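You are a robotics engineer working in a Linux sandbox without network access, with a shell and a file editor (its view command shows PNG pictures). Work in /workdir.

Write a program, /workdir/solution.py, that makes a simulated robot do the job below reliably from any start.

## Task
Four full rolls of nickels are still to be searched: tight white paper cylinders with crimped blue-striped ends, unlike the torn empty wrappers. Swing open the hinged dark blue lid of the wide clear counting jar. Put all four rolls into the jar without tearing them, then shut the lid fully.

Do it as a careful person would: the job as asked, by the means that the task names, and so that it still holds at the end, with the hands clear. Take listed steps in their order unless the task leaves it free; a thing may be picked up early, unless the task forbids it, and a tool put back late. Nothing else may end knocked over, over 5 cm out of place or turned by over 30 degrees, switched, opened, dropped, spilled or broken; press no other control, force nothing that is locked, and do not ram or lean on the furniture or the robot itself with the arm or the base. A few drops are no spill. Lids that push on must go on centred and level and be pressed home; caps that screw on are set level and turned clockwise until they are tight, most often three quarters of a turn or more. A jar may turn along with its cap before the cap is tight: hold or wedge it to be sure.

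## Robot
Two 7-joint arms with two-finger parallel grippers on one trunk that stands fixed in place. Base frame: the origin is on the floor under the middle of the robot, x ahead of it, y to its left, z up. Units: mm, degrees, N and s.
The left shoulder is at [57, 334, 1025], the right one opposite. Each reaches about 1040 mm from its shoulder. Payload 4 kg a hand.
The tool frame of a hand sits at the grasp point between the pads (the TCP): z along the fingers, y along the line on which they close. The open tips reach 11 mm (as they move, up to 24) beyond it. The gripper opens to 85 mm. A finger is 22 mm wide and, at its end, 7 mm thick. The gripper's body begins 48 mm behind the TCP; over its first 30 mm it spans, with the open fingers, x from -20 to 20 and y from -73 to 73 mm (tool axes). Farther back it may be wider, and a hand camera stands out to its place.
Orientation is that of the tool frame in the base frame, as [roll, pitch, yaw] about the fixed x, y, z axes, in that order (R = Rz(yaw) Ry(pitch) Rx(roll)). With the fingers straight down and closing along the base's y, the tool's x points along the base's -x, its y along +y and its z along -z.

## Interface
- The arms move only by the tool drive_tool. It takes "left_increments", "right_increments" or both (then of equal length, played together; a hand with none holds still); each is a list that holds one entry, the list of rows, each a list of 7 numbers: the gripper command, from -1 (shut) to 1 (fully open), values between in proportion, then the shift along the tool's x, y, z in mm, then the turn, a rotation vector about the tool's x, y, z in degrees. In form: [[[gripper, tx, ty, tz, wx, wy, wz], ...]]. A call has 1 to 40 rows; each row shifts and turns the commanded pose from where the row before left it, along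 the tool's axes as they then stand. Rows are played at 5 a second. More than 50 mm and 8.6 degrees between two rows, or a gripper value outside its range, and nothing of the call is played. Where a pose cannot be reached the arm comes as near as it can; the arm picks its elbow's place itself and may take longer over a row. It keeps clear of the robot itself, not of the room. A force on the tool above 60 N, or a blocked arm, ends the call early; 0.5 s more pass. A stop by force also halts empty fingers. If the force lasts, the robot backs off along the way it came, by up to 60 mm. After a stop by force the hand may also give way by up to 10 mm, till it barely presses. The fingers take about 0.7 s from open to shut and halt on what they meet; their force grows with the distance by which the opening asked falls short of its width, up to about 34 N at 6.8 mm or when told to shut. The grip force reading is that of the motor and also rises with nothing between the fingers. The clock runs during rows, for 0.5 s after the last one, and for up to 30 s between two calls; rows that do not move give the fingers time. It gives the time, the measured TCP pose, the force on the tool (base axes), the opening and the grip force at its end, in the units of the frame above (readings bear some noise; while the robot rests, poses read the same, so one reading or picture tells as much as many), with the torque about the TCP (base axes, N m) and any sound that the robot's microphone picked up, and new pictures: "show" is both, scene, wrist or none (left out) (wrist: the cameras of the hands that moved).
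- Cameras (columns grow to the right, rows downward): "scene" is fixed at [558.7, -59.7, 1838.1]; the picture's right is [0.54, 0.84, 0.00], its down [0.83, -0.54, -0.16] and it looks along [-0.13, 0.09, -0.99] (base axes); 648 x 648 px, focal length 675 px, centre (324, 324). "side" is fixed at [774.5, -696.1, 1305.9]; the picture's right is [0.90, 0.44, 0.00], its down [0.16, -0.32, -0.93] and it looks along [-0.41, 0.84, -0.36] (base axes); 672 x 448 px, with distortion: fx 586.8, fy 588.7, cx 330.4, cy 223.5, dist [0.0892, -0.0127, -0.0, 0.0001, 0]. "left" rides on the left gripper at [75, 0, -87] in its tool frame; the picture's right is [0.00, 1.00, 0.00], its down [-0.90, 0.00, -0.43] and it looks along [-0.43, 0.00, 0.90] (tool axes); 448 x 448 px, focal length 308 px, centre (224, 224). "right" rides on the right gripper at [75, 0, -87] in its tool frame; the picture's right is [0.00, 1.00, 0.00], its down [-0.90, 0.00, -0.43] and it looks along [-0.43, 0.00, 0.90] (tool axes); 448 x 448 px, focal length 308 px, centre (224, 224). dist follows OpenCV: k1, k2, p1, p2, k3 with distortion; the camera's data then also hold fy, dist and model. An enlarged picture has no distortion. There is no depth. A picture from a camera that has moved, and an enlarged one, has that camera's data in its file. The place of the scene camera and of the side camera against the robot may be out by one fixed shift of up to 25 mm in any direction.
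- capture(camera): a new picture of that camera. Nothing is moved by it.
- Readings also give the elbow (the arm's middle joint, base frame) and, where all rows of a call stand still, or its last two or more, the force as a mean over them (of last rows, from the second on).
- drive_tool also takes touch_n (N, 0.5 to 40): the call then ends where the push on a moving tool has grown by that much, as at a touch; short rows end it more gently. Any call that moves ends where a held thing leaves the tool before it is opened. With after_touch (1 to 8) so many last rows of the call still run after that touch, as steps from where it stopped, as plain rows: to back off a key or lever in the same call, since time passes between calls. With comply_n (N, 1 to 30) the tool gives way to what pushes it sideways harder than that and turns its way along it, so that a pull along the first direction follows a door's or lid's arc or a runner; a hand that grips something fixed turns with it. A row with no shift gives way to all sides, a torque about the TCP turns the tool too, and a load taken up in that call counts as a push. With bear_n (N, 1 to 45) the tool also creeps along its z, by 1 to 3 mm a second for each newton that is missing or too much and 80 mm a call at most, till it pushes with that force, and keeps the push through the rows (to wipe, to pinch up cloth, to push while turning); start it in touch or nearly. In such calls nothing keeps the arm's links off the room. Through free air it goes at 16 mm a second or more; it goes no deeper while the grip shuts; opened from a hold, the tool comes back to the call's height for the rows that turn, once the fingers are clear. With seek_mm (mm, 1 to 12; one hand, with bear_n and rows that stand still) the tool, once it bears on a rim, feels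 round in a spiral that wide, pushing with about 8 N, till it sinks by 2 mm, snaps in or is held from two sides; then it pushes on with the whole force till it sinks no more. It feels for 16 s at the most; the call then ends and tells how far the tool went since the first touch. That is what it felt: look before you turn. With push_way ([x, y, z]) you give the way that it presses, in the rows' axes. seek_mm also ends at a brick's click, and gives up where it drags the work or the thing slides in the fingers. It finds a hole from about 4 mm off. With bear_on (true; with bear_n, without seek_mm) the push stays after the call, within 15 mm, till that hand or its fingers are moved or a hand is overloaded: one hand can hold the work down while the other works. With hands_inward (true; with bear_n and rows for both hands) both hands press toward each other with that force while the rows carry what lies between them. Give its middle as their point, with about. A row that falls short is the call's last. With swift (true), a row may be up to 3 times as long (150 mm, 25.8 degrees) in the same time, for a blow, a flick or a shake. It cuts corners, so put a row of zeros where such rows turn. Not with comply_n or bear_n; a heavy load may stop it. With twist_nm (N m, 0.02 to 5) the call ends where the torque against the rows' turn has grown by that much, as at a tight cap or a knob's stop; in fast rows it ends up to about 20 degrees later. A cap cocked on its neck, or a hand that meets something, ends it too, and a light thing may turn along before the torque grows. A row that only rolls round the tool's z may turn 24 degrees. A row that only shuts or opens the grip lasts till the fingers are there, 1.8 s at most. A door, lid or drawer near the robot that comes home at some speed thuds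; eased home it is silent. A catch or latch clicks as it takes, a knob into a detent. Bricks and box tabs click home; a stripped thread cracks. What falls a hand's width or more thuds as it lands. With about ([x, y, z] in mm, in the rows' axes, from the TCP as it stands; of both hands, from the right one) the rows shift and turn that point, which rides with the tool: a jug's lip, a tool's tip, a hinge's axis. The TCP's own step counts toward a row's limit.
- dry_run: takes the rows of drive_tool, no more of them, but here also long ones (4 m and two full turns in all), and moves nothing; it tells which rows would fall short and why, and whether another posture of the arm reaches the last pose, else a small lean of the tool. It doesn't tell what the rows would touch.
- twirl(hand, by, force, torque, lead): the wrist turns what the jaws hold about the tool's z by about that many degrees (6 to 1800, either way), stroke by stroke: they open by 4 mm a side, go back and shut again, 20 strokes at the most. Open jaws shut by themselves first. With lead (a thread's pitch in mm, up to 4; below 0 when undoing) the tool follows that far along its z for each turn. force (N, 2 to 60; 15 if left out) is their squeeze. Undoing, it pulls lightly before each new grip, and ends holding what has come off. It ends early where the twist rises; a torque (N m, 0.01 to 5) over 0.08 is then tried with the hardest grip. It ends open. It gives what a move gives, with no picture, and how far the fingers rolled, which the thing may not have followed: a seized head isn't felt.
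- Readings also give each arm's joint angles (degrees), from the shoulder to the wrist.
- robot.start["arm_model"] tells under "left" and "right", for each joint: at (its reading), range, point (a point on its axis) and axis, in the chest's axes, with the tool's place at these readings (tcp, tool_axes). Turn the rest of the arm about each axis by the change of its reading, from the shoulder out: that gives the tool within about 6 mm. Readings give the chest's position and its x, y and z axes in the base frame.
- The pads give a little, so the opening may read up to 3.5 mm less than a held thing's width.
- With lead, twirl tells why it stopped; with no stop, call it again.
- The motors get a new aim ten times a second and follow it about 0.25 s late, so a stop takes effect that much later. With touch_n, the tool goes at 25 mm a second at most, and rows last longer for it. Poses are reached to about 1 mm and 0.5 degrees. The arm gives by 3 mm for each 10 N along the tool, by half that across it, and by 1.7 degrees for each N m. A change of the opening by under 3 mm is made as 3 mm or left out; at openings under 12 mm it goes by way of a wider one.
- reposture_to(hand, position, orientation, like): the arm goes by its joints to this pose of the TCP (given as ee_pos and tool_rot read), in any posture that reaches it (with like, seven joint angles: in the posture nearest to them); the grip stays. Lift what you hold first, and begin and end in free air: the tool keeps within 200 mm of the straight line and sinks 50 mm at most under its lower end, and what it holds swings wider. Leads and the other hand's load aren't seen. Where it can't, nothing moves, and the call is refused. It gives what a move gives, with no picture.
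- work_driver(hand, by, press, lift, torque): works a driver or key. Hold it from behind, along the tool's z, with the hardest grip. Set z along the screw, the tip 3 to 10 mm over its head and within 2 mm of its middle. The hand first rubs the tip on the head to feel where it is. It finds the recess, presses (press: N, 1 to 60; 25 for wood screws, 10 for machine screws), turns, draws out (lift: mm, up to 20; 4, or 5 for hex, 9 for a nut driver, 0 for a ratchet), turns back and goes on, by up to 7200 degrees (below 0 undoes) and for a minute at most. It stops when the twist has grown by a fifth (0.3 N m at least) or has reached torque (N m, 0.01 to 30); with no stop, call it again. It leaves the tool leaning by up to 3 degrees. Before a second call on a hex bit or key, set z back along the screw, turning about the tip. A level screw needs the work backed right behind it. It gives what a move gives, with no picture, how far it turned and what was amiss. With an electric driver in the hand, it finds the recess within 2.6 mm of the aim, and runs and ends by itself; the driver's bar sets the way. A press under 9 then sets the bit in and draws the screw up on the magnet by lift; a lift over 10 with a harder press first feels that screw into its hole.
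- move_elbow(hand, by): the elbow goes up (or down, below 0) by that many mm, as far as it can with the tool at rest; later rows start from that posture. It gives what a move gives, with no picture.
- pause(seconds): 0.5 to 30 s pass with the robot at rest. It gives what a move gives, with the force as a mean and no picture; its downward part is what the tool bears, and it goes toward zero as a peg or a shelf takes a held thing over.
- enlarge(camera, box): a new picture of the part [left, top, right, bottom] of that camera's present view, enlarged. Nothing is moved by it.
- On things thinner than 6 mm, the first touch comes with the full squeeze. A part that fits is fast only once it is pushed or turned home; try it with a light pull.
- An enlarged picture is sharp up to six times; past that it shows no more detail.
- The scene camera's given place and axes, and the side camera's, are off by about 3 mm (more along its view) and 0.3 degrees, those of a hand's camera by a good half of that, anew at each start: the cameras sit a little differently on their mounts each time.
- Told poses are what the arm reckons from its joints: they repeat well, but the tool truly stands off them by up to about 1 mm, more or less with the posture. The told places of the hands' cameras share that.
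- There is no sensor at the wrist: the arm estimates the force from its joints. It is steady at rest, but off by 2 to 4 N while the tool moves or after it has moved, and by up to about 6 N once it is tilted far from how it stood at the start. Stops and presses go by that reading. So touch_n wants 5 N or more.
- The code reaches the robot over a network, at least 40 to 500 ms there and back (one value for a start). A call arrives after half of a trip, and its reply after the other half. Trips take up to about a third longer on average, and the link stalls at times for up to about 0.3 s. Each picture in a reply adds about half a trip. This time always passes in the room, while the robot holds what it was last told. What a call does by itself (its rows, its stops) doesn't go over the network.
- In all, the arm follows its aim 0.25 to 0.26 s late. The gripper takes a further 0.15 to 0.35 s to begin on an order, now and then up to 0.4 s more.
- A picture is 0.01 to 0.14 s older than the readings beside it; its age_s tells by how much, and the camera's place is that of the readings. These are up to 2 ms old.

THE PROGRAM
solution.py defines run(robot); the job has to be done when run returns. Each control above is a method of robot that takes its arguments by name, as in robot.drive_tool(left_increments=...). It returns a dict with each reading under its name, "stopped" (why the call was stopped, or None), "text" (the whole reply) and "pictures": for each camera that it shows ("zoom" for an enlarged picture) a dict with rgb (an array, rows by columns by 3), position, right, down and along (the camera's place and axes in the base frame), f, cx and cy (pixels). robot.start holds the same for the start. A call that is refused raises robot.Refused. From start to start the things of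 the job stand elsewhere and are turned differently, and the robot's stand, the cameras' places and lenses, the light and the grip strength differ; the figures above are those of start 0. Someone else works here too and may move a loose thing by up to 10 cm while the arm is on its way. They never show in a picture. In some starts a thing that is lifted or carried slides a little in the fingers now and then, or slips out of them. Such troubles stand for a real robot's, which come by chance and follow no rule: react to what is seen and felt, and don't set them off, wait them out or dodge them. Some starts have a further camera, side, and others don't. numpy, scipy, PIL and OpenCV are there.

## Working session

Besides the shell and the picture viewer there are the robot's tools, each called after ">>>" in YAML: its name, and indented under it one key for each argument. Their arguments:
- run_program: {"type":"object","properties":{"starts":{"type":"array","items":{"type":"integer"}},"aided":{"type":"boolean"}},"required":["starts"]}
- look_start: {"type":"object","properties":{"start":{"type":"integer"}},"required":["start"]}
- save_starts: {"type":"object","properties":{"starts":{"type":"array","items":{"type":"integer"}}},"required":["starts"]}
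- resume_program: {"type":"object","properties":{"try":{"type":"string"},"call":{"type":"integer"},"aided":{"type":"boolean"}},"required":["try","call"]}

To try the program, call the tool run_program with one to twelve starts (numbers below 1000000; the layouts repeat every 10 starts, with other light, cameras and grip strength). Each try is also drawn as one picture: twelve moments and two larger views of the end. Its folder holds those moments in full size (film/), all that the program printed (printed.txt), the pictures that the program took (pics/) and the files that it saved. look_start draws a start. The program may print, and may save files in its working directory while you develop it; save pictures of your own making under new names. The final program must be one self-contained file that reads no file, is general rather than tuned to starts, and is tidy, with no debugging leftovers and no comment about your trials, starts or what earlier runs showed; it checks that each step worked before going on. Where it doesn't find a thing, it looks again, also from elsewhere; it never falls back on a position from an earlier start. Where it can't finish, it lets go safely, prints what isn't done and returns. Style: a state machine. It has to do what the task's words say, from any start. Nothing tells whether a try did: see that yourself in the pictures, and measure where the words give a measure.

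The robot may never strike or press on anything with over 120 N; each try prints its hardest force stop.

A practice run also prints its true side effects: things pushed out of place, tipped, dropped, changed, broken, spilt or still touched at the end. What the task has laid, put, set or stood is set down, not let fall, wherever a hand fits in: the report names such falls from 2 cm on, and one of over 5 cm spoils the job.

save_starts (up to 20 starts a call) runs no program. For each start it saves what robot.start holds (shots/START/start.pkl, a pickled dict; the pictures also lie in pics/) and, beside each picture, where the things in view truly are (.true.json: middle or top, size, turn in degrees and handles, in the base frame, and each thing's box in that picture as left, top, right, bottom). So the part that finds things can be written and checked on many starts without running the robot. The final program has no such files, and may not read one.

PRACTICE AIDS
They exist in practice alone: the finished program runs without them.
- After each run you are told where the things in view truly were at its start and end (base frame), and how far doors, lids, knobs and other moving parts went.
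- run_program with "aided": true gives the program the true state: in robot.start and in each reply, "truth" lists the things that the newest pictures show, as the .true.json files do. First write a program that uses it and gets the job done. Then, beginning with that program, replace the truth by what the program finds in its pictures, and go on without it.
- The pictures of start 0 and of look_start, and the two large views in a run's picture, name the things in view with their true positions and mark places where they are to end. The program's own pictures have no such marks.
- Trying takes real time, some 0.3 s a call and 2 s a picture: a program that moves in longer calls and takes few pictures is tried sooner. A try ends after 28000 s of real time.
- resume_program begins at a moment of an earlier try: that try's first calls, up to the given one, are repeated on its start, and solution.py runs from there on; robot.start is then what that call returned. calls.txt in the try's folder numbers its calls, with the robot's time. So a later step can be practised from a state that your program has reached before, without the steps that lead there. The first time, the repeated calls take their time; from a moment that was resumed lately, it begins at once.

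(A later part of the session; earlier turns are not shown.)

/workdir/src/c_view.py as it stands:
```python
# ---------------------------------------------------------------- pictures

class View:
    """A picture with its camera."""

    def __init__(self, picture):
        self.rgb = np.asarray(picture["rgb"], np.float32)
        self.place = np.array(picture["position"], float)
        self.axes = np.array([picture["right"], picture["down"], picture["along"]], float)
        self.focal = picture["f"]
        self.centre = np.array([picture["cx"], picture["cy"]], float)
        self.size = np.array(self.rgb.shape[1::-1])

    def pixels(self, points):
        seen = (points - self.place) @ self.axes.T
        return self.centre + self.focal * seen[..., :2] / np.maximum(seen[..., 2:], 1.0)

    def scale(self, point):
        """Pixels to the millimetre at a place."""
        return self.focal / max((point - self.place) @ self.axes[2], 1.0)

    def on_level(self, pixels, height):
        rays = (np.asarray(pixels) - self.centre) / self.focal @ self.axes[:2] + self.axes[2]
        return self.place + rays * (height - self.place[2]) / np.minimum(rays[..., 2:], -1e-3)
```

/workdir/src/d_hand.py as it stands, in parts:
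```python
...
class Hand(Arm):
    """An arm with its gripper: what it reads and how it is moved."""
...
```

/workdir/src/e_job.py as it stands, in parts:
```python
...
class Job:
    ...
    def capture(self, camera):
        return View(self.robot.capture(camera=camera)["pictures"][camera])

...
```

>>> run_program:
  starts: [0]
  aided: true

```text
start 0: the program ran to its end; ended at 338 s after 167 calls; force stops 0; side effects: none; picture: runs/010_start0/film.png
truly, at the start (base frame, mm): counting jar lid middle [447.0, -128.0, 897.0], turned to -0.0 degrees (shut 0.0, open 110.0); nickel roll middle [710.0, 81.0, 774.0], turned -90.0 degrees; counting jar middle [448.0, -128.0, 825.0], turned -95.0 degrees; nickel roll middle [715.0, 191.0, 774.0], turned -90.0 degrees; nickel roll middle [580.0, 80.0, 800.0], turned -90.0 degrees; nickel roll middle [580.0, 200.0, 800.0], turned -90.0 degrees; crimped wrapper end middle [580.0, 200.0, 833.0], turned -90.0 degrees; jar reset button middle [478.0, -131.0, 904.0], slid to -0.0 (shut 0.0, open 2.0); crimped wrapper end middle [580.0, 80.0, 833.0], turned -90.0 degrees; crimped wrapper end middle [682.0, 191.0, 774.0], turned -90.0 degrees
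truly, at the end (base frame, mm): counting jar lid middle [449.0, -131.0, 897.0], turned to -0.0 degrees (shut 0.0, open 110.0); nickel roll middle [434.0, -151.0, 804.0], turned -78.0 degrees; counting jar middle [450.0, -131.0, 825.0], turned -85.0 degrees; nickel roll middle [468.0, -146.0, 804.0], turned 74.0 degrees; nickel roll middle [433.0, -118.0, 804.0], turned -45.0 degrees; nickel roll middle [466.0, -112.0, 804.0], turned -120.0 degrees
truly, parts that move: counting jar lid turns from 0 (shut) to 110 (open) degrees: -0 at the start, -0 to 110 on the way, -0 at the end; jar reset button slides from 0 (shut) to 2 (open) mm: -0 at the start, -0 to -0 on the way, -0 at the end; left coin feeler slides from 0 (shut) to 5 (open) mm: -0 at the start, -0 to -0 on the way, -0 at the end; right coin feeler slides from 0 (shut) to 5 (open) mm: -0 at the start, -0 to -0 on the way, -0 at the end
.0], 0)]
decide
choose_roll
take_roll
   held off [-0.3 -0.2  0.2] tilt 1 0 w 23.6
put_in_jar
   held off [-0.3  0.1  0.5] tilt 0 0 w 23.6
   jar [ 450. -131.  760.] -175.0 110.0 0
  lowered None [-0.3 -0.2  0. ] [ 0.8  0.8 -0.9]
   held off [0.  0.2 0.1] tilt 0 0 w 23.6
inspect_jar
   jar [ 450. -131.  760.] -175.0 110.0 0
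   inside [([433.0, -118.0, 804.0], 0), ([466.0, -112.0, 804.0], 0)]
decide
choose_roll
take_roll
   held off [-0.3 -0.4  1.2] tilt 90 90 w 22.8
stand_up
   held off [-0.9 -0.5  2.2] tilt 0 0 w 22.8
   STOP 85 stopped in row 13 (right hand): the force on the tool changed by as much as was asked; the commanded pose now lies on the row's line, as far along as the tool got
  stood stopped in row 13 (right hand): the force on the tool changed by as much as was asked; the commanded pose now lies on the row's line, as far along as the tool got [-1.6 -1.6  1.9] 0.5
choose_roll
take_roll
   held off [-0.6  0.3  0.5] tilt 1 0 w 23.6
put_in_jar
   held off [-0.8 -0.2  0.5] tilt 0 0 w 23.6
   jar [ 450. -131.  760.] -175.0 110.0 0
  lowered None [ 0.2 -0.9 -0.7] [-0.4 -0.   1. ]
   held off [-0.5  0.1  0.1] tilt 0 0 w 23.6
inspect_jar
   jar [ 450. -131.  760.] -175.0 110.0 0
   inside [([468.0, -146.0, 804.0], 0), ([433.0, -118.0, 804.0], 0), ([466.0, -112.0, 804.0], 0)]
decide
choose_roll
take_roll
   held off [-0.1 -0.8  1. ] tilt 90 90 w 23.1
stand_up
   held off [-0.2  0.4  1.1] tilt 0 0 w 23.1
   STOP 127 stopped in row 13 (right hand): the force on the tool changed by as much as was asked; the commanded pose now lies on the row's line, as far along as the tool got
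  stood stopped in row 13 (right hand): the force on the tool changed by as much as was asked; the commanded pose now lies on the row's line, as far along as the tool got [-2.3  1.   2.1] 0.3
choose_roll
take_roll
   held off [-0.1  0.8  1.1] tilt 1 0 w 22.8
put_in_jar
   held off [-0.3 -0.4  1.2] tilt 0 0 w 22.8
   jar [ 450. -131.  760.] -175.0 110.0 0
  lowered None [ 0.4  0.  -0.2] [-1.3 -1.2 -0.7]
   held off [-0.  -0.7  1.3] tilt 0 0 w 22.8
inspect_jar
   jar [ 450. -131.  760.] -175.0 110.0 0
   inside [([434.0, -151.0, 804.0], 0), ([468.0, -146.0, 804.0], 0), ([433.0, -118.0, 804.0], 0), ([466.0, -112.0, 804.0], 0)]
decide
shut_lid
inspect_jar
   jar [ 450. -131.  760.] -175.0 -0.0 0
   inside [([434.0, -151.0, 804.0], 0), ([468.0, -146.0, 804.0], 0), ([433.0, -118.0, 804.0], 0), ([466.0, -112.0, 804.0], 0)]
decide
finish
All four rolls are in the jar and its lid is shut.
```

```bash
cd /workdir; head -30 runs/010_start0/printed.txt; ls runs/010_start0 | head -80 | tr '\n' ' '
```

```text
clear_view
find_things
   jar [ 448. -128.  760.] -185.0 -0.0 0
inspect_jar
   jar [ 448. -128.  760.] -185.0 -0.0 0
   inside []
decide
open_lid
  swing right 40 90 -45 0 1
inspect_jar
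   jar [ 450. -131.  760.] -175.0 110.0 0
   inside []
decide
choose_roll
take_roll
   held off [ 0.2 -0.5  0.7] tilt 0 0 w 22.8
put_in_jar
   held off [-0.3  0.3  0.5] tilt 0 0 w 22.8
   jar [ 450. -131.  760.] -175.0 110.0 0
  lowered None [-2.1 -0.2 -0.7] [ 1.2 -1.5 -0.1]
   held off [-0.1 -0.3 -0.2] tilt 1 0 w 22.8
inspect_jar
   jar [ 450. -131.  760.] -175.0 110.0 0
   inside [([433.0, -118.0, 804.0], 0)]
decide
choose_roll
take_roll
   held off [-0.3 -0.2  0.2] tilt 1 0 w 23.6
put_in_jar
   held off [-0.3  0.1  0.5] tilt 0 0 w 23.6
calls.txt film film.png pics printed.txt solution.py view_005_find_things.pkl view_006_find_things.pkl view_007_find_things.pkl view_008_find_things.pkl view_009_find_things.pkl view_010_find_things.pkl view_013_find_things.pkl view_016_inspect_jar.pkl view_017_inspect_jar.pkl view_020_open_lid.pkl view_027_inspect_jar.pkl view_028_inspect_jar.pkl view_031_take_roll.pkl view_032_take_roll.pkl view_036_take_roll.pkl view_038_take_roll.pkl view_041_put_in_jar.pkl view_044_put_in_jar.pkl view_048_inspect_jar.pkl view_049_inspect_jar.pkl view_052_take_roll.pkl view_053_take_roll.pkl view_058_take_roll.pkl view_060_take_roll.pkl view_062_put_in_jar.pkl view_064_put_in_jar.pkl view_068_inspect_jar.pkl view_069_inspect_jar.pkl view_072_take_roll.pkl view_073_take_roll.pkl view_077_take_roll.pkl view_079_take_roll.pkl view_083_stand_up.pkl view_088_stand_up.pkl view_091_take_roll.pkl view_092_take_roll.pkl view_097_take_roll.pkl view_099_take_roll.pkl view_103_put_in_jar.pkl view_106_put_in_jar.pkl view_111_inspect_jar.pkl view_112_inspect_jar.pkl view_115_take_roll.pkl view_116_take_roll.pkl view_120_take_roll.pkl view_122_take_roll.pkl view_125_stand_up.pkl view_130_stand_up.pkl view_135_take_roll.pkl view_136_take_roll.pkl view_140_take_roll.pkl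 view_142_take_roll.pkl view_144_put_in_jar.pkl view_146_put_in_jar.pkl view_151_inspect_jar.pkl view_152_inspect_jar.pkl view_156_shut_lid.pkl view_164_inspect_jar.pkl view_165_inspect_jar.pkl 
```

View /workdir/runs/010_start0/film.png

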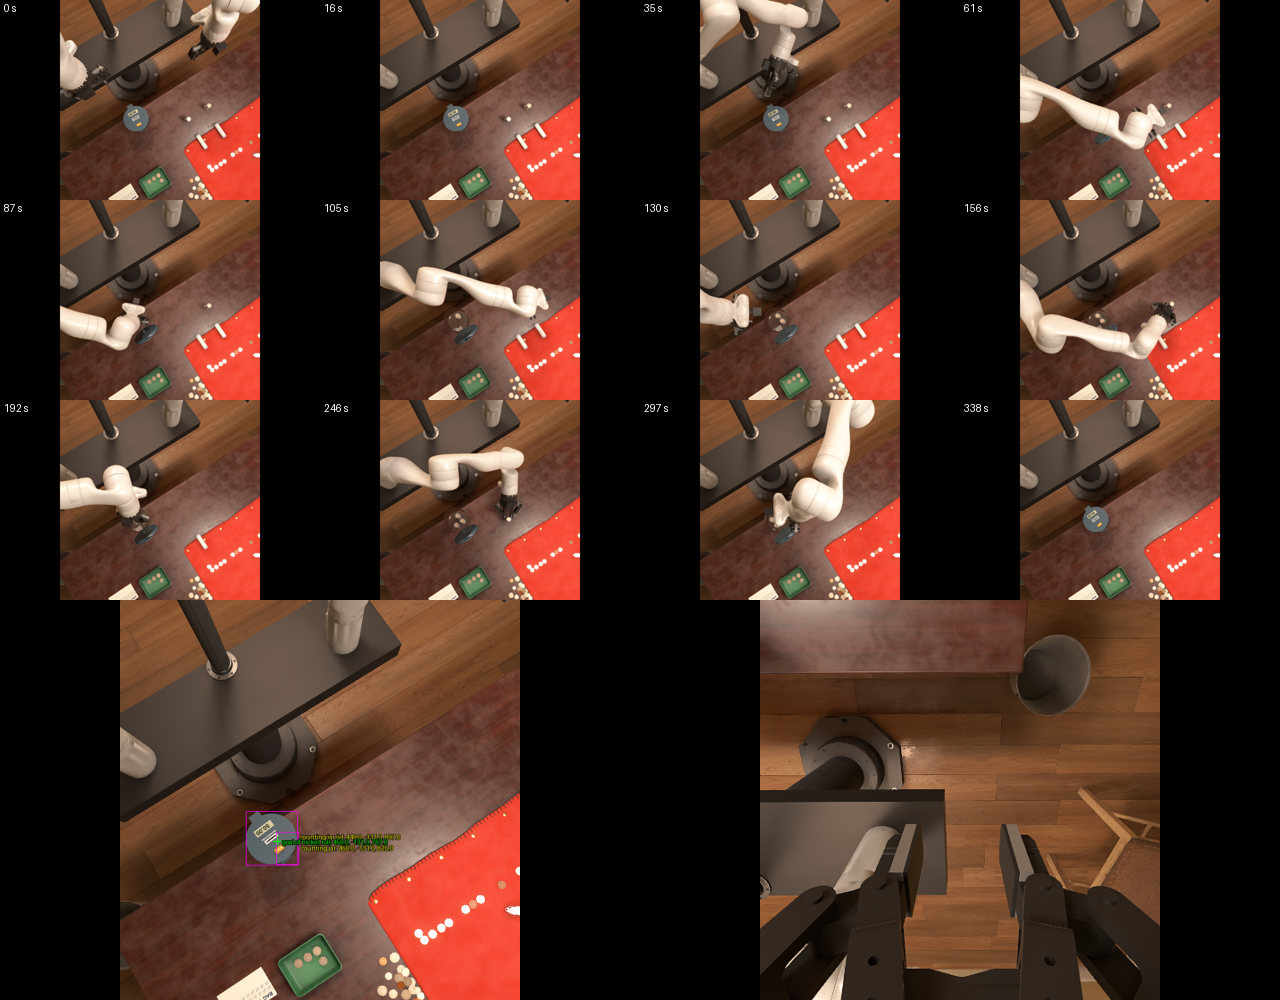

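```bash
cd /workdir; cat > src/z_swingdbg.py <<'E'
_follow=Hand.follow
def follow(s,poses,openings=None,**o):
    if isinstance(openings,list) and openings[0]>openings[-1]:
        for i in range(0,len(poses),4):
            _follow(s,poses[i:i+4],openings[i:i+4])
            r=s.robot.capture(camera='scene'); T=r['truth']
            if not any(t['name']=='counting jar lid' for t in T): T=T+s.robot.capture(camera=s.name)['truth']
            print('   sw',i+4,[(t['centre'],t['yaw'],t['tilt']) for t in T if t['name']=='counting jar'][:1],[(t['now'],t['pivot']) for t in T if t['name']=='counting jar lid'][:1],s.width,(s.pose-poses[i:i+4][-1])[:3].round(1))
        return True
    return _follow(s,poses,openings,**o)
Hand.follow=follow
E
cat src/a_geometry.py src/b_planning.py src/c_view.py src/d_hand.py src/e_job.py src/z_truth.py src/z_swingdbg.py > solution.py; python3 -c "import solution"
```

```text
(no output)
```

>>> run_program:
  starts: [1,2,3,4,5,6,7,8,9]
  aided: true

```text
start 1: the program ran to its end; ended at 333 s after 177 calls; force stops 0; side effects: none; picture: runs/011_start1/film.png
truly, at the start (base frame, mm): counting jar lid middle [444.0, -137.0, 897.0], turned to -0.0 degrees (shut 0.0, open 110.0); nickel roll middle [660.0, -19.0, 774.0], turned -90.0 degrees; counting jar middle [444.0, -138.0, 825.0], turned -162.0 degrees; nickel roll middle [665.0, 91.0, 774.0], turned -90.0 degrees; nickel roll middle [530.0, -20.0, 800.0], turned -90.0 degrees; nickel roll middle [530.0, 100.0, 800.0], turned -90.0 degrees; jar reset button middle [453.0, -166.0, 904.0], slid to -0.0 (shut 0.0, open 2.0); crimped wrapper end middle [530.0, 100.0, 833.0], turned -90.0 degrees; crimped wrapper end middle [530.0, -20.0, 833.0],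 turned -90.0 degrees; crimped wrapper end middle [632.0, 91.0, 774.0], turned -90.0 degrees; crimped wrapper end middle [627.0, -19.0, 774.0], turned -90.0 degrees
truly, at the end (base frame, mm): counting jar lid middle [442.0, -134.0, 897.0], turned to -0.0 degrees (shut 0.0, open 110.0); nickel roll middle [451.0, -113.0, 804.0], turned -34.0 degrees; counting jar middle [443.0, -135.0, 825.0], turned -162.0 degrees; nickel roll middle [431.0, -156.0, 804.0], turned -30.0 degrees; nickel roll middle [422.0, -122.0, 804.0], turned 90.0 degrees; nickel roll middle [460.0, -143.0, 804.0], turned -150.0 degrees; jar reset button middle [452.0, -164.0, 904.0], slid to -0.0 (shut 0.0, open 2.0)
truly, parts that move: counting jar lid turns from 0 (shut) to 110 (open) degrees: -0 at the start, -0 to 110 on the way, -0 at the end; jar reset button slides from 0 (shut) to 2 (open) mm: -0 at the start, -0 to -0 on the way, -0 at the end; left coin feeler slides from 0 (shut) to 5 (open) mm: -0 at the start, -0 to -0 on the way, -0 at the end; right coin feeler slides from 0 (shut) to 5 (open) mm: -0 at the start, -0 to -0 on the way, -0 at the end
, 804.0], 0)]
decide
choose_roll
take_roll
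   held off [-0.2 -0.3  1.3] tilt 1 0 w 22.8
put_in_jar
   held off [0.2 0.6 1.1] tilt 1 0 w 22.8
   jar [ 443. -135.  760.] -252.0 110.0 0
  lowered None [-1.8  0.   0.6] [-0.9  1.3 -1.1]
   held off [0.1 0.3 0.9] tilt 1 0 w 22.8
inspect_jar
   jar [ 443. -135.  760.] -252.0 110.0 0
   inside [([422.0, -122.0, 804.0], 0), ([460.0, -143.0, 804.0], 0)]
decide
choose_roll
take_roll
   held off [-0.7 -0.1  0.6] tilt 90 90 w 22.8
stand_up
   held off [-0.5  0.3  1.3] tilt 0 0 w 22.8
   STOP 102 stopped in row 12 (right hand): the force on the tool changed by as much as was asked; the commanded pose now lies on the row's line, as far along as the tool got
  stood stopped in row 12 (right hand): the force on the tool changed by as much as was asked; the commanded pose now lies on the row's line, as far along as the tool got [-0.2  3.2  0.9] 0.4
choose_roll
take_roll
   held off [ 0.4 -0.9 -0.2] tilt 0 0 w 22.8
put_in_jar
   held off [-0.  -0.7 -0.7] tilt 0 0 w 22.8
   jar [ 443. -135.  760.] -252.0 110.0 0
  lowered None [ 0.3 -0.3 -2.4] [-0.8 -0.9 -1.6]
   held off [ 0.6 -0.4 -0.8] tilt 1 0 w 22.8
inspect_jar
   jar [ 443. -135.  760.] -252.0 110.0 0
   inside [([431.0, -155.0, 804.0], 0), ([422.0, -122.0, 804.0], 0), ([460.0, -143.0, 804.0], 0)]
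decide
choose_roll
take_roll
   held off [-1.1 -0.5  1.8] tilt 90 90 w 23.2
stand_up
   held off [-0.9 -0.1  0.4] tilt 0 0 w 23.2
   STOP 140 stopped in row 13 (right hand): the force on the tool changed by as much as was asked; the commanded pose now lies on the row's line, as far along as the tool got
  stood stopped in row 13 (right hand): the force on the tool changed by as much as was asked; the commanded pose now lies on the row's line, as far along as the tool got [-1.2  2.4  2. ] 0.0
choose_roll
take_roll
   held off [ 0.3 -0.1  1.4] tilt 0 0 w 22.8
put_in_jar
   held off [-0.1 -0.2  0.6] tilt 0 0 w 22.8
   jar [ 443. -135.  760.] -252.0 110.0 0
  lowered None [ 0.6 -0.8  0. ] [-0.8 -0.7  0.1]
   held off [0.6 0.4 0.3] tilt 0 0 w 22.8
inspect_jar
   jar [ 443. -135.  760.] -252.0 110.0 0
   inside [([451.0, -113.0, 804.0], 0), ([431.0, -155.0, 804.0], 0), ([422.0, -122.0, 804.0], 0), ([460.0, -143.0, 804.0], 0)]
decide
shut_lid
inspect_jar
   jar [ 443. -135.  760.] -252.0 -0.0 0
   inside [([451.0, -113.0, 804.0], 0), ([431.0, -156.0, 804.0], 0), ([422.0, -122.0, 804.0], 0), ([460.0, -143.0, 804.0], 0)]
decide
finish
All four rolls are in the jar and its lid is shut.

start 2: the program ran to its end; ended at 412 s after 187 calls; force stops 0; side effects: none; picture: runs/011_start2/film.png
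truly, at the start (base frame, mm): counting jar lid middle [457.0, -255.0, 897.0], turned to -0.0 degrees (shut 0.0, open 110.0); nickel roll middle [660.0, 31.0, 774.0], turned -90.0 degrees; counting jar middle [456.0, -255.0, 825.0], turned 79.0 degrees; nickel roll middle [665.0, 141.0, 774.0], turned -90.0 degrees; nickel roll middle [530.0, 30.0, 800.0], turned -90.0 degrees; nickel roll middle [530.0, 150.0, 800.0], turned -90.0 degrees; crimped wrapper end middle [530.0, 150.0, 833.0], turned -90.0 degrees; crimped wrapper end middle [530.0, 30.0, 833.0], turned -90.0 degrees; jar reset button middle [426.0, -250.0, 904.0], slid to -0.0 (shut 0.0, open 2.0); crimped wrapper end middle [632.0, 141.0, 774.0], turned -90.0 degrees; crimped wrapper end middle [627.0, 31.0, 774.0], turned -90.0 degrees
truly, at the end (base frame, mm): counting jar lid middle [450.0, -258.0, 897.0], turned to -0.0 degrees (shut 0.0, open 110.0); nickel roll middle [468.0, -241.0, 804.0], turned -47.0 degrees; counting jar middle [449.0, -258.0, 825.0], turned 89.0 degrees; nickel roll middle [433.0, -275.0, 804.0], turned -44.0 degrees; nickel roll middle [435.0, -242.0, 804.0], turned -75.0 degrees; nickel roll middle [465.0, -275.0, 804.0], turned 165.0 degrees; jar reset button middle [419.0, -257.0, 904.0], slid to -0.0 (shut 0.0, open 2.0); left coin feeler middle [449.0, -269.0, 895.0], slid to -0.0 (shut 0.0, open 5.0); right coin feeler middle [449.0, -246.0, 895.0], slid to -0.0 (shut 0.0, open 5.0); crimped wrapper end middle [433.0, -275.0, 837.0], turned -44.0 degrees; crimped wrapper end middle [465.0, -275.0, 837.0], turned 165.0 degrees; crimped wrapper end middle [435.0, -242.0, 837.0], turned -75.0 degrees; crimped wrapper end middle [468.0, -241.0, 837.0], turned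 -47.0 degrees
truly, parts that move: counting jar lid turns from 0 (shut) to 110 (open) degrees: -0 at the start, -0 to 110 on the way, -0 at the end; jar reset button slides from 0 (shut) to 2 (open) mm: -0 at the start, -0 to -0 on the way, -0 at the end; left coin feeler slides from 0 (shut) to 5 (open) mm: -0 at the start, -0 to -0 on the way, -0 at the end; right coin feeler slides from 0 (shut) to 5 (open) mm: -0 at the start, -0 to -0 on the way, -0 at the end
0)]
decide
choose_roll
take_roll
   held off [ 0.8 -0.   1.2] tilt 1 0 w 22.8
put_in_jar
   held off [ 0.9 -0.6  0.6] tilt 1 0 w 22.8
   jar [ 449. -258.  760.] -1.0 110.0 0
  lowered None [ 0.6 -0.3 -2.6] [ 1.2 -0.2  0.1]
   held off [1.3 0.1 0.7] tilt 0 0 w 22.8
inspect_jar
   jar [ 449. -258.  760.] -1.0 110.0 0
   inside [([435.0, -242.0, 804.0], 0), ([465.0, -275.0, 804.0], 0)]
decide
choose_roll
take_roll
   held off [-0.7 -0.4  1.5] tilt 90 90 w 22.8
stand_up
   held off [-1.4  0.5  2.1] tilt 0 0 w 22.8
   STOP 108 stopped in row 12 (right hand): the force on the tool changed by as much as was asked; the commanded pose now lies on the row's line, as far along as the tool got
  stood stopped in row 12 (right hand): the force on the tool changed by as much as was asked; the commanded pose now lies on the row's line, as far along as the tool got [ 1.8  0.  -0.4] -0.1
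choose_roll
take_roll
   held off [0.  0.6 0.9] tilt 1 0 w 22.8
put_in_jar
   held off [ 0.4 -0.3  1. ] tilt 1 0 w 22.8
   jar [ 449. -258.  760.] -1.0 110.0 0
  lowered None [-0.2  1.6 -2.9] [ 0.2 -0.9 -1.2]
   held off [ 0.  -0.2  0.8] tilt 1 0 w 22.8
inspect_jar
   jar [ 449. -258.  760.] -1.0 110.0 0
   inside [([433.0, -275.0, 804.0], 0), ([435.0, -242.0, 804.0], 0), ([465.0, -275.0, 804.0], 0)]
decide
choose_roll
take_roll
   held off [-0.4 -0.6  0.9] tilt 90 90 w 23.2
stand_up
   held off [-1.  -0.5  0.7] tilt 0 0 w 23.2
   STOP 147 stopped in row 12 (right hand): the force on the tool changed by as much as was asked; the commanded pose now lies on the row's line, as far along as the tool got
  stood stopped in row 12 (right hand): the force on the tool changed by as much as was asked; the commanded pose now lies on the row's line, as far along as the tool got [ 2.2  1.  -0.3] -0.2
choose_roll
take_roll
   held off [0.1 0.  1.4] tilt 0 0 w 22.8
put_in_jar
   held off [ 0.6 -0.5  0.7] tilt 0 0 w 22.8
   jar [ 449. -258.  760.] -1.0 110.0 0
  lowered None [ 1.4  0.3 -1.7] [ 0.9  0.4 -0.6]
   held off [0.8 0.3 0.6] tilt 1 0 w 22.8
inspect_jar
   jar [ 449. -258.  760.] -1.0 110.0 0
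   inside [([468.0, -241.0, 804.0], 0), ([433.0, -275.0, 804.0], 0), ([435.0, -242.0, 804.0], 0), ([465.0, -275.0, 804.0], 0)]
decide
shut_lid
   HEARD 179 heard: thud
inspect_jar
   jar [ 449. -258.  760.] -1.0 -0.0 0
   inside [([468.0, -241.0, 804.0], 0), ([433.0, -275.0, 804.0], 0), ([435.0, -242.0, 804.0], 0), ([465.0, -275.0, 804.0], 0)]
decide
finish
All four rolls are in the jar and its lid is shut.

start 3: the program ran to its end; ended at 321 s after 183 calls; force stops 0; side effects: none; picture: runs/011_start3/film.png
truly, at the start (base frame, mm): counting jar lid middle [408.0, -88.0, 897.0], turned to -0.0 degrees (shut 0.0, open 110.0); nickel roll middle [610.0, 31.0, 774.0], turned -90.0 degrees; counting jar middle [408.0, -87.0, 825.0], turned 6.0 degrees; nickel roll middle [615.0, 141.0, 774.0], turned -90.0 degrees; nickel roll middle [480.0, 30.0, 800.0], turned -90.0 degrees; nickel roll middle [480.0, 150.0, 800.0], turned -90.0 degrees; jar reset button middle [405.0, -57.0, 904.0], slid to -0.0 (shut 0.0, open 2.0); crimped wrapper end middle [480.0, 30.0, 833.0], turned -90.0 degrees; crimped wrapper end middle [480.0, 150.0, 833.0], turned -90.0 degrees; crimped wrapper end middle [577.0, 31.0, 774.0], turned -90.0 degrees; nickel middle [630.0, -240.0, 765.0], turned -90.0 degrees; nickel middle [630.0, -267.0, 765.0], turned -40.0 degrees; coin tray middle [645.0, -270.0, 773.0], turned -90.0 degrees; nickel middle [658.0, -240.0, 765.0], turned 60.0 degrees; nickel middle [630.0, -294.0, 765.0], turned 10.0 degrees
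truly, at the end (base frame, mm): counting jar lid middle [399.0, -4.0, 947.0], turned to 110.0 degrees (shut 0.0, open 110.0); nickel roll middle [597.0, 43.0, 774.0], turned -92.0 degrees; counting jar middle [408.0, -86.0, 825.0], turned 6.0 degrees; nickel roll middle [423.0, -68.0, 804.0], turned -19.0 degrees; nickel roll middle [390.0, -71.0, 804.0], turned -107.0 degrees; nickel roll middle [426.0, -100.0, 804.0], turned -135.0 degrees; crimped wrapper end middle [564.0, 44.0, 774.0], turned -92.0 degrees; jar reset button middle [400.0, -8.0, 915.0], slid to -0.0 (shut 0.0, open 2.0); crimped wrapper end middle [423.0, -68.0, 837.0], turned -19.0 degrees; crimped wrapper end middle [426.0, -100.0, 837.0], turned -135.0 degrees; crimped wrapper end middle [390.0, -71.0, 837.0], turned -107.0 degrees; nickel middle [733.0, -6.0, 763.0], turned -80.0 degrees; nickel middle [753.0, 23.0, 763.0], turned -60.0 degrees; nickel middle [754.0, -3.0, 763.0], turned -90.0 degrees; nickel middle [753.0, 49.0, 763.0], turned -110.0 degrees; nickel middle [753.0, 72.0, 763.0], turned -90.0 degrees
truly, parts that move: counting jar lid turns from 0 (shut) to 110 (open) degrees: -0 at the start, -0 to 110 on the way, 110 at the end; jar reset button slides from 0 (shut) to 2 (open) mm: -0 at the start, -0 to -0 on the way, -0 at the end; right coin feeler slides from 0 (shut) to 5 (open) mm: -0 at the start, -0 to -0 on the way, -0 at the end; left coin feeler slides from 0 (shut) to 5 (open) mm: -0 at the start, -0 to -0 on the way, -0 at the end
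0, 0)] [(109.9, [402.0, -28.0, 893.0])] 25.9 [-0.5  0.6  0.3]
inspect_jar
   jar [408. -86. 760.] -84.0 110.0 0
   inside []
decide
choose_roll
take_roll
   held off [ 0.2 -0.2  0.7] tilt 1 1 w 22.7
put_in_jar
   held off [-1.3 -0.4  3.1] tilt 0 0 w 22.7
   jar [408. -86. 760.] -84.0 110.0 0
  lowered None [-1.3  0.2 -2.3] [ 0.  -0.3 -0.7]
   held off [-1.1 -0.1  3.1] tilt 0 0 w 22.7
inspect_jar
   jar [408. -86. 760.] -84.0 110.0 0
   inside [([426.0, -100.0, 804.0], 0)]
decide
choose_roll
take_roll
   held off [-0.8 -0.4 -0.1] tilt 0 0 w 22.7
put_in_jar
   held off [-0.8 -0.5  0.1] tilt 0 0 w 22.7
   jar [408. -86. 760.] -84.0 110.0 0
  lowered None [-1.4  2.2 -2.3] [ 1.5 -0.7 -0.1]
   held off [-0.9 -0.2  0.1] tilt 0 0 w 22.7
inspect_jar
   jar [408. -86. 760.] -84.0 110.0 0
   inside [([390.0, -71.0, 804.0], 0), ([426.0, -100.0, 804.0], 0)]
decide
choose_roll
take_roll
   held off [-1.6 -0.2  1. ] tilt 90 90 w 22.7
stand_up
   held off [-1.8 -0.2  0.4] tilt 0 0 w 22.7
   STOP 105 stopped in row 13 (right hand): the force on the tool changed by as much as was asked; the commanded pose now lies on the row's line, as far along as the tool got
  stood stopped in row 13 (right hand): the force on the tool changed by as much as was asked; the commanded pose now lies on the row's line, as far along as the tool got [ 0.1 -1.4 -0.4] -0.6
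choose_roll
take_roll
   STOP 116 stopped in row 8 (right hand): the held thing left the tool; the commanded pose is now the measured one
   held off [10.8 -2.4 28.9] tilt 0 0 w 12.2
put_in_jar
  setback: the roll slipped out
recover
inspect_jar
   jar [408. -86. 760.] -84.0 110.0 0
   inside [([390.0, -71.0, 804.0], 0), ([426.0, -100.0, 804.0], 0)]
decide
choose_roll
take_roll
   held off [0.2 0.3 1.3] tilt 1 0 w 23.8
put_in_jar
   held off [0.8 0.2 0.9] tilt 0 0 w 23.8
   jar [408. -86. 760.] -84.0 110.0 0
  lowered None [-0.8  0.7 -3.2] [0.2 0.5 1.7]
   held off [-0.1  0.2  0.7] tilt 1 0 w 23.8
inspect_jar
   jar [408. -86. 760.] -84.0 110.0 0
   inside [([423.0, -68.0, 804.0], 0), ([390.0, -71.0, 804.0], 0), ([426.0, -100.0, 804.0], 0)]
decide
choose_roll
take_roll
   held off [0.2 0.2 0.3] tilt 90 90 w 22.7
stand_up
  setback: the right hand did not get where it was sent
recover
  setback: the right hand did not get where it was sent
recover
  setback: the right hand did not get where it was sent
recover
  setback: the right hand did not get where it was sent
recover
  setback: the right hand did not get where it was sent

start 4: the program ran to its end; ended at 316 s after 174 calls; force stops 0; side effects: none; picture: runs/011_start4/film.png
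truly, at the start (base frame, mm): counting jar lid middle [454.0, -236.0, 897.0], turned to -0.0 degrees (shut 0.0, open 110.0); nickel roll middle [660.0, -19.0, 774.0], turned -90.0 degrees; counting jar middle [455.0, -235.0, 825.0], turned -33.0 degrees; nickel roll middle [665.0, 91.0, 774.0], turned -90.0 degrees; nickel roll middle [530.0, -20.0, 800.0], turned -90.0 degrees; nickel roll middle [530.0, 100.0, 800.0], turned -90.0 degrees; jar reset button middle [471.0, -210.0, 904.0], slid to -0.0 (shut 0.0, open 2.0); crimped wrapper end middle [530.0, 100.0, 833.0], turned -90.0 degrees; crimped wrapper end middle [530.0, -20.0, 833.0], turned -90.0 degrees
truly, at the end (base frame, mm): counting jar lid middle [457.0, -233.0, 897.0], turned to -0.0 degrees (shut 0.0, open 110.0); nickel roll middle [435.0, -237.0, 804.0], turned -90.0 degrees; counting jar middle [457.0, -232.0, 825.0], turned -33.0 degrees; nickel roll middle [478.0, -228.0, 804.0], turned -103.0 degrees; nickel roll middle [461.0, -255.0, 804.0], turned -135.0 degrees; nickel roll middle [452.0, -211.0, 804.0], turned 60.0 degrees; right coin feeler middle [467.0, -238.0, 895.0], slid to -0.0 (shut 0.0, open 5.0); left coin feeler middle [448.0, -226.0, 895.0], slid to -0.0 (shut 0.0, open 5.0); jar reset button middle [474.0, -207.0, 904.0], slid to -0.0 (shut 0.0, open 2.0); crimped wrapper end middle [461.0, -255.0, 837.0], turned -135.0 degrees; crimped wrapper end middle [435.0, -237.0, 837.0], turned -90.0 degrees; crimped wrapper end middle [478.0, -228.0, 837.0], turned -103.0 degrees; crimped wrapper end middle [452.0, -211.0, 837.0], turned 60.0 degrees
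truly, parts that move: counting jar lid turns from 0 (shut) to 110 (open) degrees: -0 at the start, -0 to 110 on the way, -0 at the end; jar reset button slides from 0 (shut) to 2 (open) mm: -0 at the start, -0 to -0 on the way, -0 at the end; right coin feeler slides from 0 (shut) to 5 (open) mm: -0 at the start, -0 to -0 on the way, -0 at the end; left coin feeler slides from 0 (shut) to 5 (open) mm: -0 at the start, -0 to -0 on the way, -0 at the end
5.0, 804.0], 0)]
decide
choose_roll
take_roll
   held off [0.2 0.6 0.3] tilt 0 0 w 23.5
put_in_jar
   held off [-0.7 -0.1  0.3] tilt 0 0 w 23.5
   jar [ 457. -232.  760.] -123.0 110.0 0
  lowered None [-0.7 -1.1 -1.6] [-0.   0.6 -0. ]
   held off [-0.5 -0.3 -0.2] tilt 0 0 w 23.5
inspect_jar
   jar [ 457. -232.  760.] -123.0 110.0 0
   inside [([461.0, -255.0, 804.0], 0), ([452.0, -211.0, 804.0], 0)]
decide
choose_roll
take_roll
   held off [-1.6  0.6  2. ] tilt 90 90 w 22.8
stand_up
   held off [-0.7  0.8  1.8] tilt 0 0 w 22.8
   STOP 100 stopped in row 13 (right hand): the force on the tool changed by as much as was asked; the commanded pose now lies on the row's line, as far along as the tool got
  stood stopped in row 13 (right hand): the force on the tool changed by as much as was asked; the commanded pose now lies on the row's line, as far along as the tool got [0.9 0.5 1.4] 0.4
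choose_roll
take_roll
   held off [-1.2  0.7  1.6] tilt 1 0 w 22.8
put_in_jar
   held off [-2.7  0.8  1.3] tilt 1 0 w 22.8
   jar [ 457. -232.  760.] -123.0 110.0 0
  lowered None [-0.9 -0.9 -3.1] [-0.5  0.1  0.7]
   held off [-2.2  0.6  1.1] tilt 1 0 w 22.8
inspect_jar
   jar [ 457. -232.  760.] -123.0 110.0 0
   inside [([478.0, -228.0, 804.0], 0), ([461.0, -255.0, 804.0], 0), ([452.0, -211.0, 804.0], 0)]
decide
choose_roll
take_roll
   held off [-0.2  1.1  1.9] tilt 90 90 w 22.8
stand_up
   held off [-1.5 -0.3  1.6] tilt 1 0 w 22.8
   STOP 139 stopped in row 12 (right hand): the force on the tool changed by as much as was asked; the commanded pose now lies on the row's line, as far along as the tool got
  stood stopped in row 12 (right hand): the force on the tool changed by as much as was asked; the commanded pose now lies on the row's line, as far along as the tool got [ 1.1 -1.2 -2.2] 0.2
choose_roll
take_roll
   held off [ 1.  -0.7  0.9] tilt 0 0 w 22.8
put_in_jar
   held off [1.5 0.8 0.2] tilt 0 0 w 22.8
   jar [ 457. -232.  760.] -123.0 110.0 0
  lowered None [ 0.9 -0.2 -2.7] [-1.   0.4 -0.4]
   held off [1.  0.6 0.3] tilt 0 0 w 22.8
inspect_jar
   jar [ 457. -232.  760.] -123.0 110.0 0
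   inside [([435.0, -237.0, 804.0], 0), ([478.0, -228.0, 804.0], 0), ([461.0, -255.0, 804.0], 0), ([452.0, -211.0, 804.0], 0)]
decide
shut_lid
inspect_jar
   jar [ 457. -232.  760.] -123.0 -0.0 0
   inside [([435.0, -237.0, 804.0], 0), ([478.0, -228.0, 804.0], 0), ([461.0, -255.0, 804.0], 0), ([452.0, -211.0, 804.0], 0)]
decide
finish
All four rolls are in the jar and its lid is shut.

start 5: the program ran to its end; ended at 327 s after 187 calls; force stops 0; side effects: none; picture: runs/011_start5/film.png
truly, at the start (base frame, mm): counting jar lid middle [487.0, -31.0, 897.0], turned to -0.0 degrees (shut 0.0, open 110.0); nickel roll middle [710.0, 31.0, 774.0], turned -90.0 degrees; counting jar middle [487.0, -32.0, 825.0], turned 165.0 degrees; nickel roll middle [715.0, 141.0, 774.0], turned -90.0 degrees; nickel roll middle [580.0, 30.0, 800.0], turned -90.0 degrees; nickel roll middle [580.0, 150.0, 800.0], turned -90.0 degrees; jar reset button middle [479.0, -61.0, 904.0], slid to -0.0 (shut 0.0, open 2.0); crimped wrapper end middle [580.0, 30.0, 833.0], turned -90.0 degrees
truly, at the end (base frame, mm): counting jar lid middle [485.0, -37.0, 897.0], turned to -0.0 degrees (shut 0.0, open 110.0); nickel roll middle [466.0, -50.0, 804.0], turned -62.0 degrees; counting jar middle [485.0, -38.0, 825.0], turned 166.0 degrees; nickel roll middle [473.0, -17.0, 804.0], turned -30.0 degrees; nickel roll middle [497.0, -56.0, 804.0], turned 180.0 degrees; nickel roll middle [505.0, -26.0, 804.0], turned -75.0 degrees
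truly, parts that move: counting jar lid turns from 0 (shut) to 110 (open) degrees: -0 at the start, -0 to 110 on the way, -0 at the end; jar reset button slides from 0 (shut) to 2 (open) mm: -0 at the start, -0 to -0 on the way, -0 at the end; left coin feeler slides from 0 (shut) to 5 (open) mm: -0 at the start, -0 to -0 on the way, -0 at the end; right coin feeler slides from 0 (shut) to 5 (open) mm: -0 at the start, -0 to -0 on the way, -0 at the end
.0 110.0 0
   inside [([505.0, -26.0, 804.0], 0)]
decide
choose_roll
take_roll
   held off [-0.1  0.1  0.7] tilt 0 0 w 22.9
put_in_jar
   held off [-0.9  0.   0.7] tilt 0 0 w 22.9
   jar [485. -38. 760.] 76.0 110.0 0
  lowered None [ 0.1  0.4 -0.8] [-0.4  1.1 -0.2]
   held off [-0.8 -0.5  0.6] tilt 1 0 w 22.9
inspect_jar
   jar [485. -38. 760.] 76.0 110.0 0
   inside [([497.0, -56.0, 804.0], 0), ([505.0, -26.0, 804.0], 0)]
decide
choose_roll
take_roll
   held off [-0.2  0.6  1.3] tilt 90 90 w 23.3
stand_up
   held off [-0.5  0.4  1.8] tilt 1 0 w 23.3
   STOP 106 stopped in row 13 (left hand): the force on the tool changed by as much as was asked; the commanded pose now lies on the row's line, as far along as the tool got
  stood stopped in row 13 (left hand): the force on the tool changed by as much as was asked; the commanded pose now lies on the row's line, as far along as the tool got [0.  1.  3.3] 0.6
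choose_roll
take_roll
   held off [0.1 0.1 1. ] tilt 0 0 w 22.9
put_in_jar
   held off [0.3 0.3 0.9] tilt 0 0 w 22.9
   jar [485. -38. 760.] 76.0 110.0 0
  lowered None [-0.3  0.7 -0.5] [0.7 0.5 0.2]
   held off [0.9 0.1 0.4] tilt 0 0 w 22.9
inspect_jar
   jar [485. -38. 760.] 76.0 110.0 0
   inside [([466.0, -50.0, 804.0], 0), ([497.0, -56.0, 804.0], 0), ([505.0, -26.0, 804.0], 0)]
decide
choose_roll
take_roll
   held off [-0.5 -0.1  1. ] tilt 90 90 w 22.9
stand_up
   held off [-2.1 -0.1  2.1] tilt 0 0 w 22.9
   STOP 148 stopped in row 12 (right hand): the force on the tool changed by as much as was asked; the commanded pose now lies on the row's line, as far along as the tool got
  stood stopped in row 12 (right hand): the force on the tool changed by as much as was asked; the commanded pose now lies on the row's line, as far along as the tool got [-1.5  1.1 -2. ] -0.2
choose_roll
take_roll
   held off [0.3 0.2 0. ] tilt 0 0 w 22.9
put_in_jar
   held off [0.  0.2 0.7] tilt 0 0 w 22.9
   jar [485. -38. 760.] 76.0 110.0 0
  lowered None [-0.4  0.  -2.9] [-0.1  1.5 -0.5]
   held off [-0.6 -0.1  0.3] tilt 0 0 w 22.9
inspect_jar
   jar [485. -38. 760.] 76.0 110.0 0
   inside [([466.0, -50.0, 804.0], 0), ([473.0, -17.0, 804.0], 0), ([497.0, -56.0, 804.0], 0), ([505.0, -26.0, 804.0], 0)]
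decide
shut_lid
   HEARD 179 heard: thud
inspect_jar
   jar [485. -38. 760.] 76.0 -0.0 0
   inside [([466.0, -50.0, 804.0], 0), ([473.0, -17.0, 804.0], 0), ([497.0, -56.0, 804.0], 0), ([505.0, -26.0, 804.0], 0)]
decide
finish
All four rolls are in the jar and its lid is shut.

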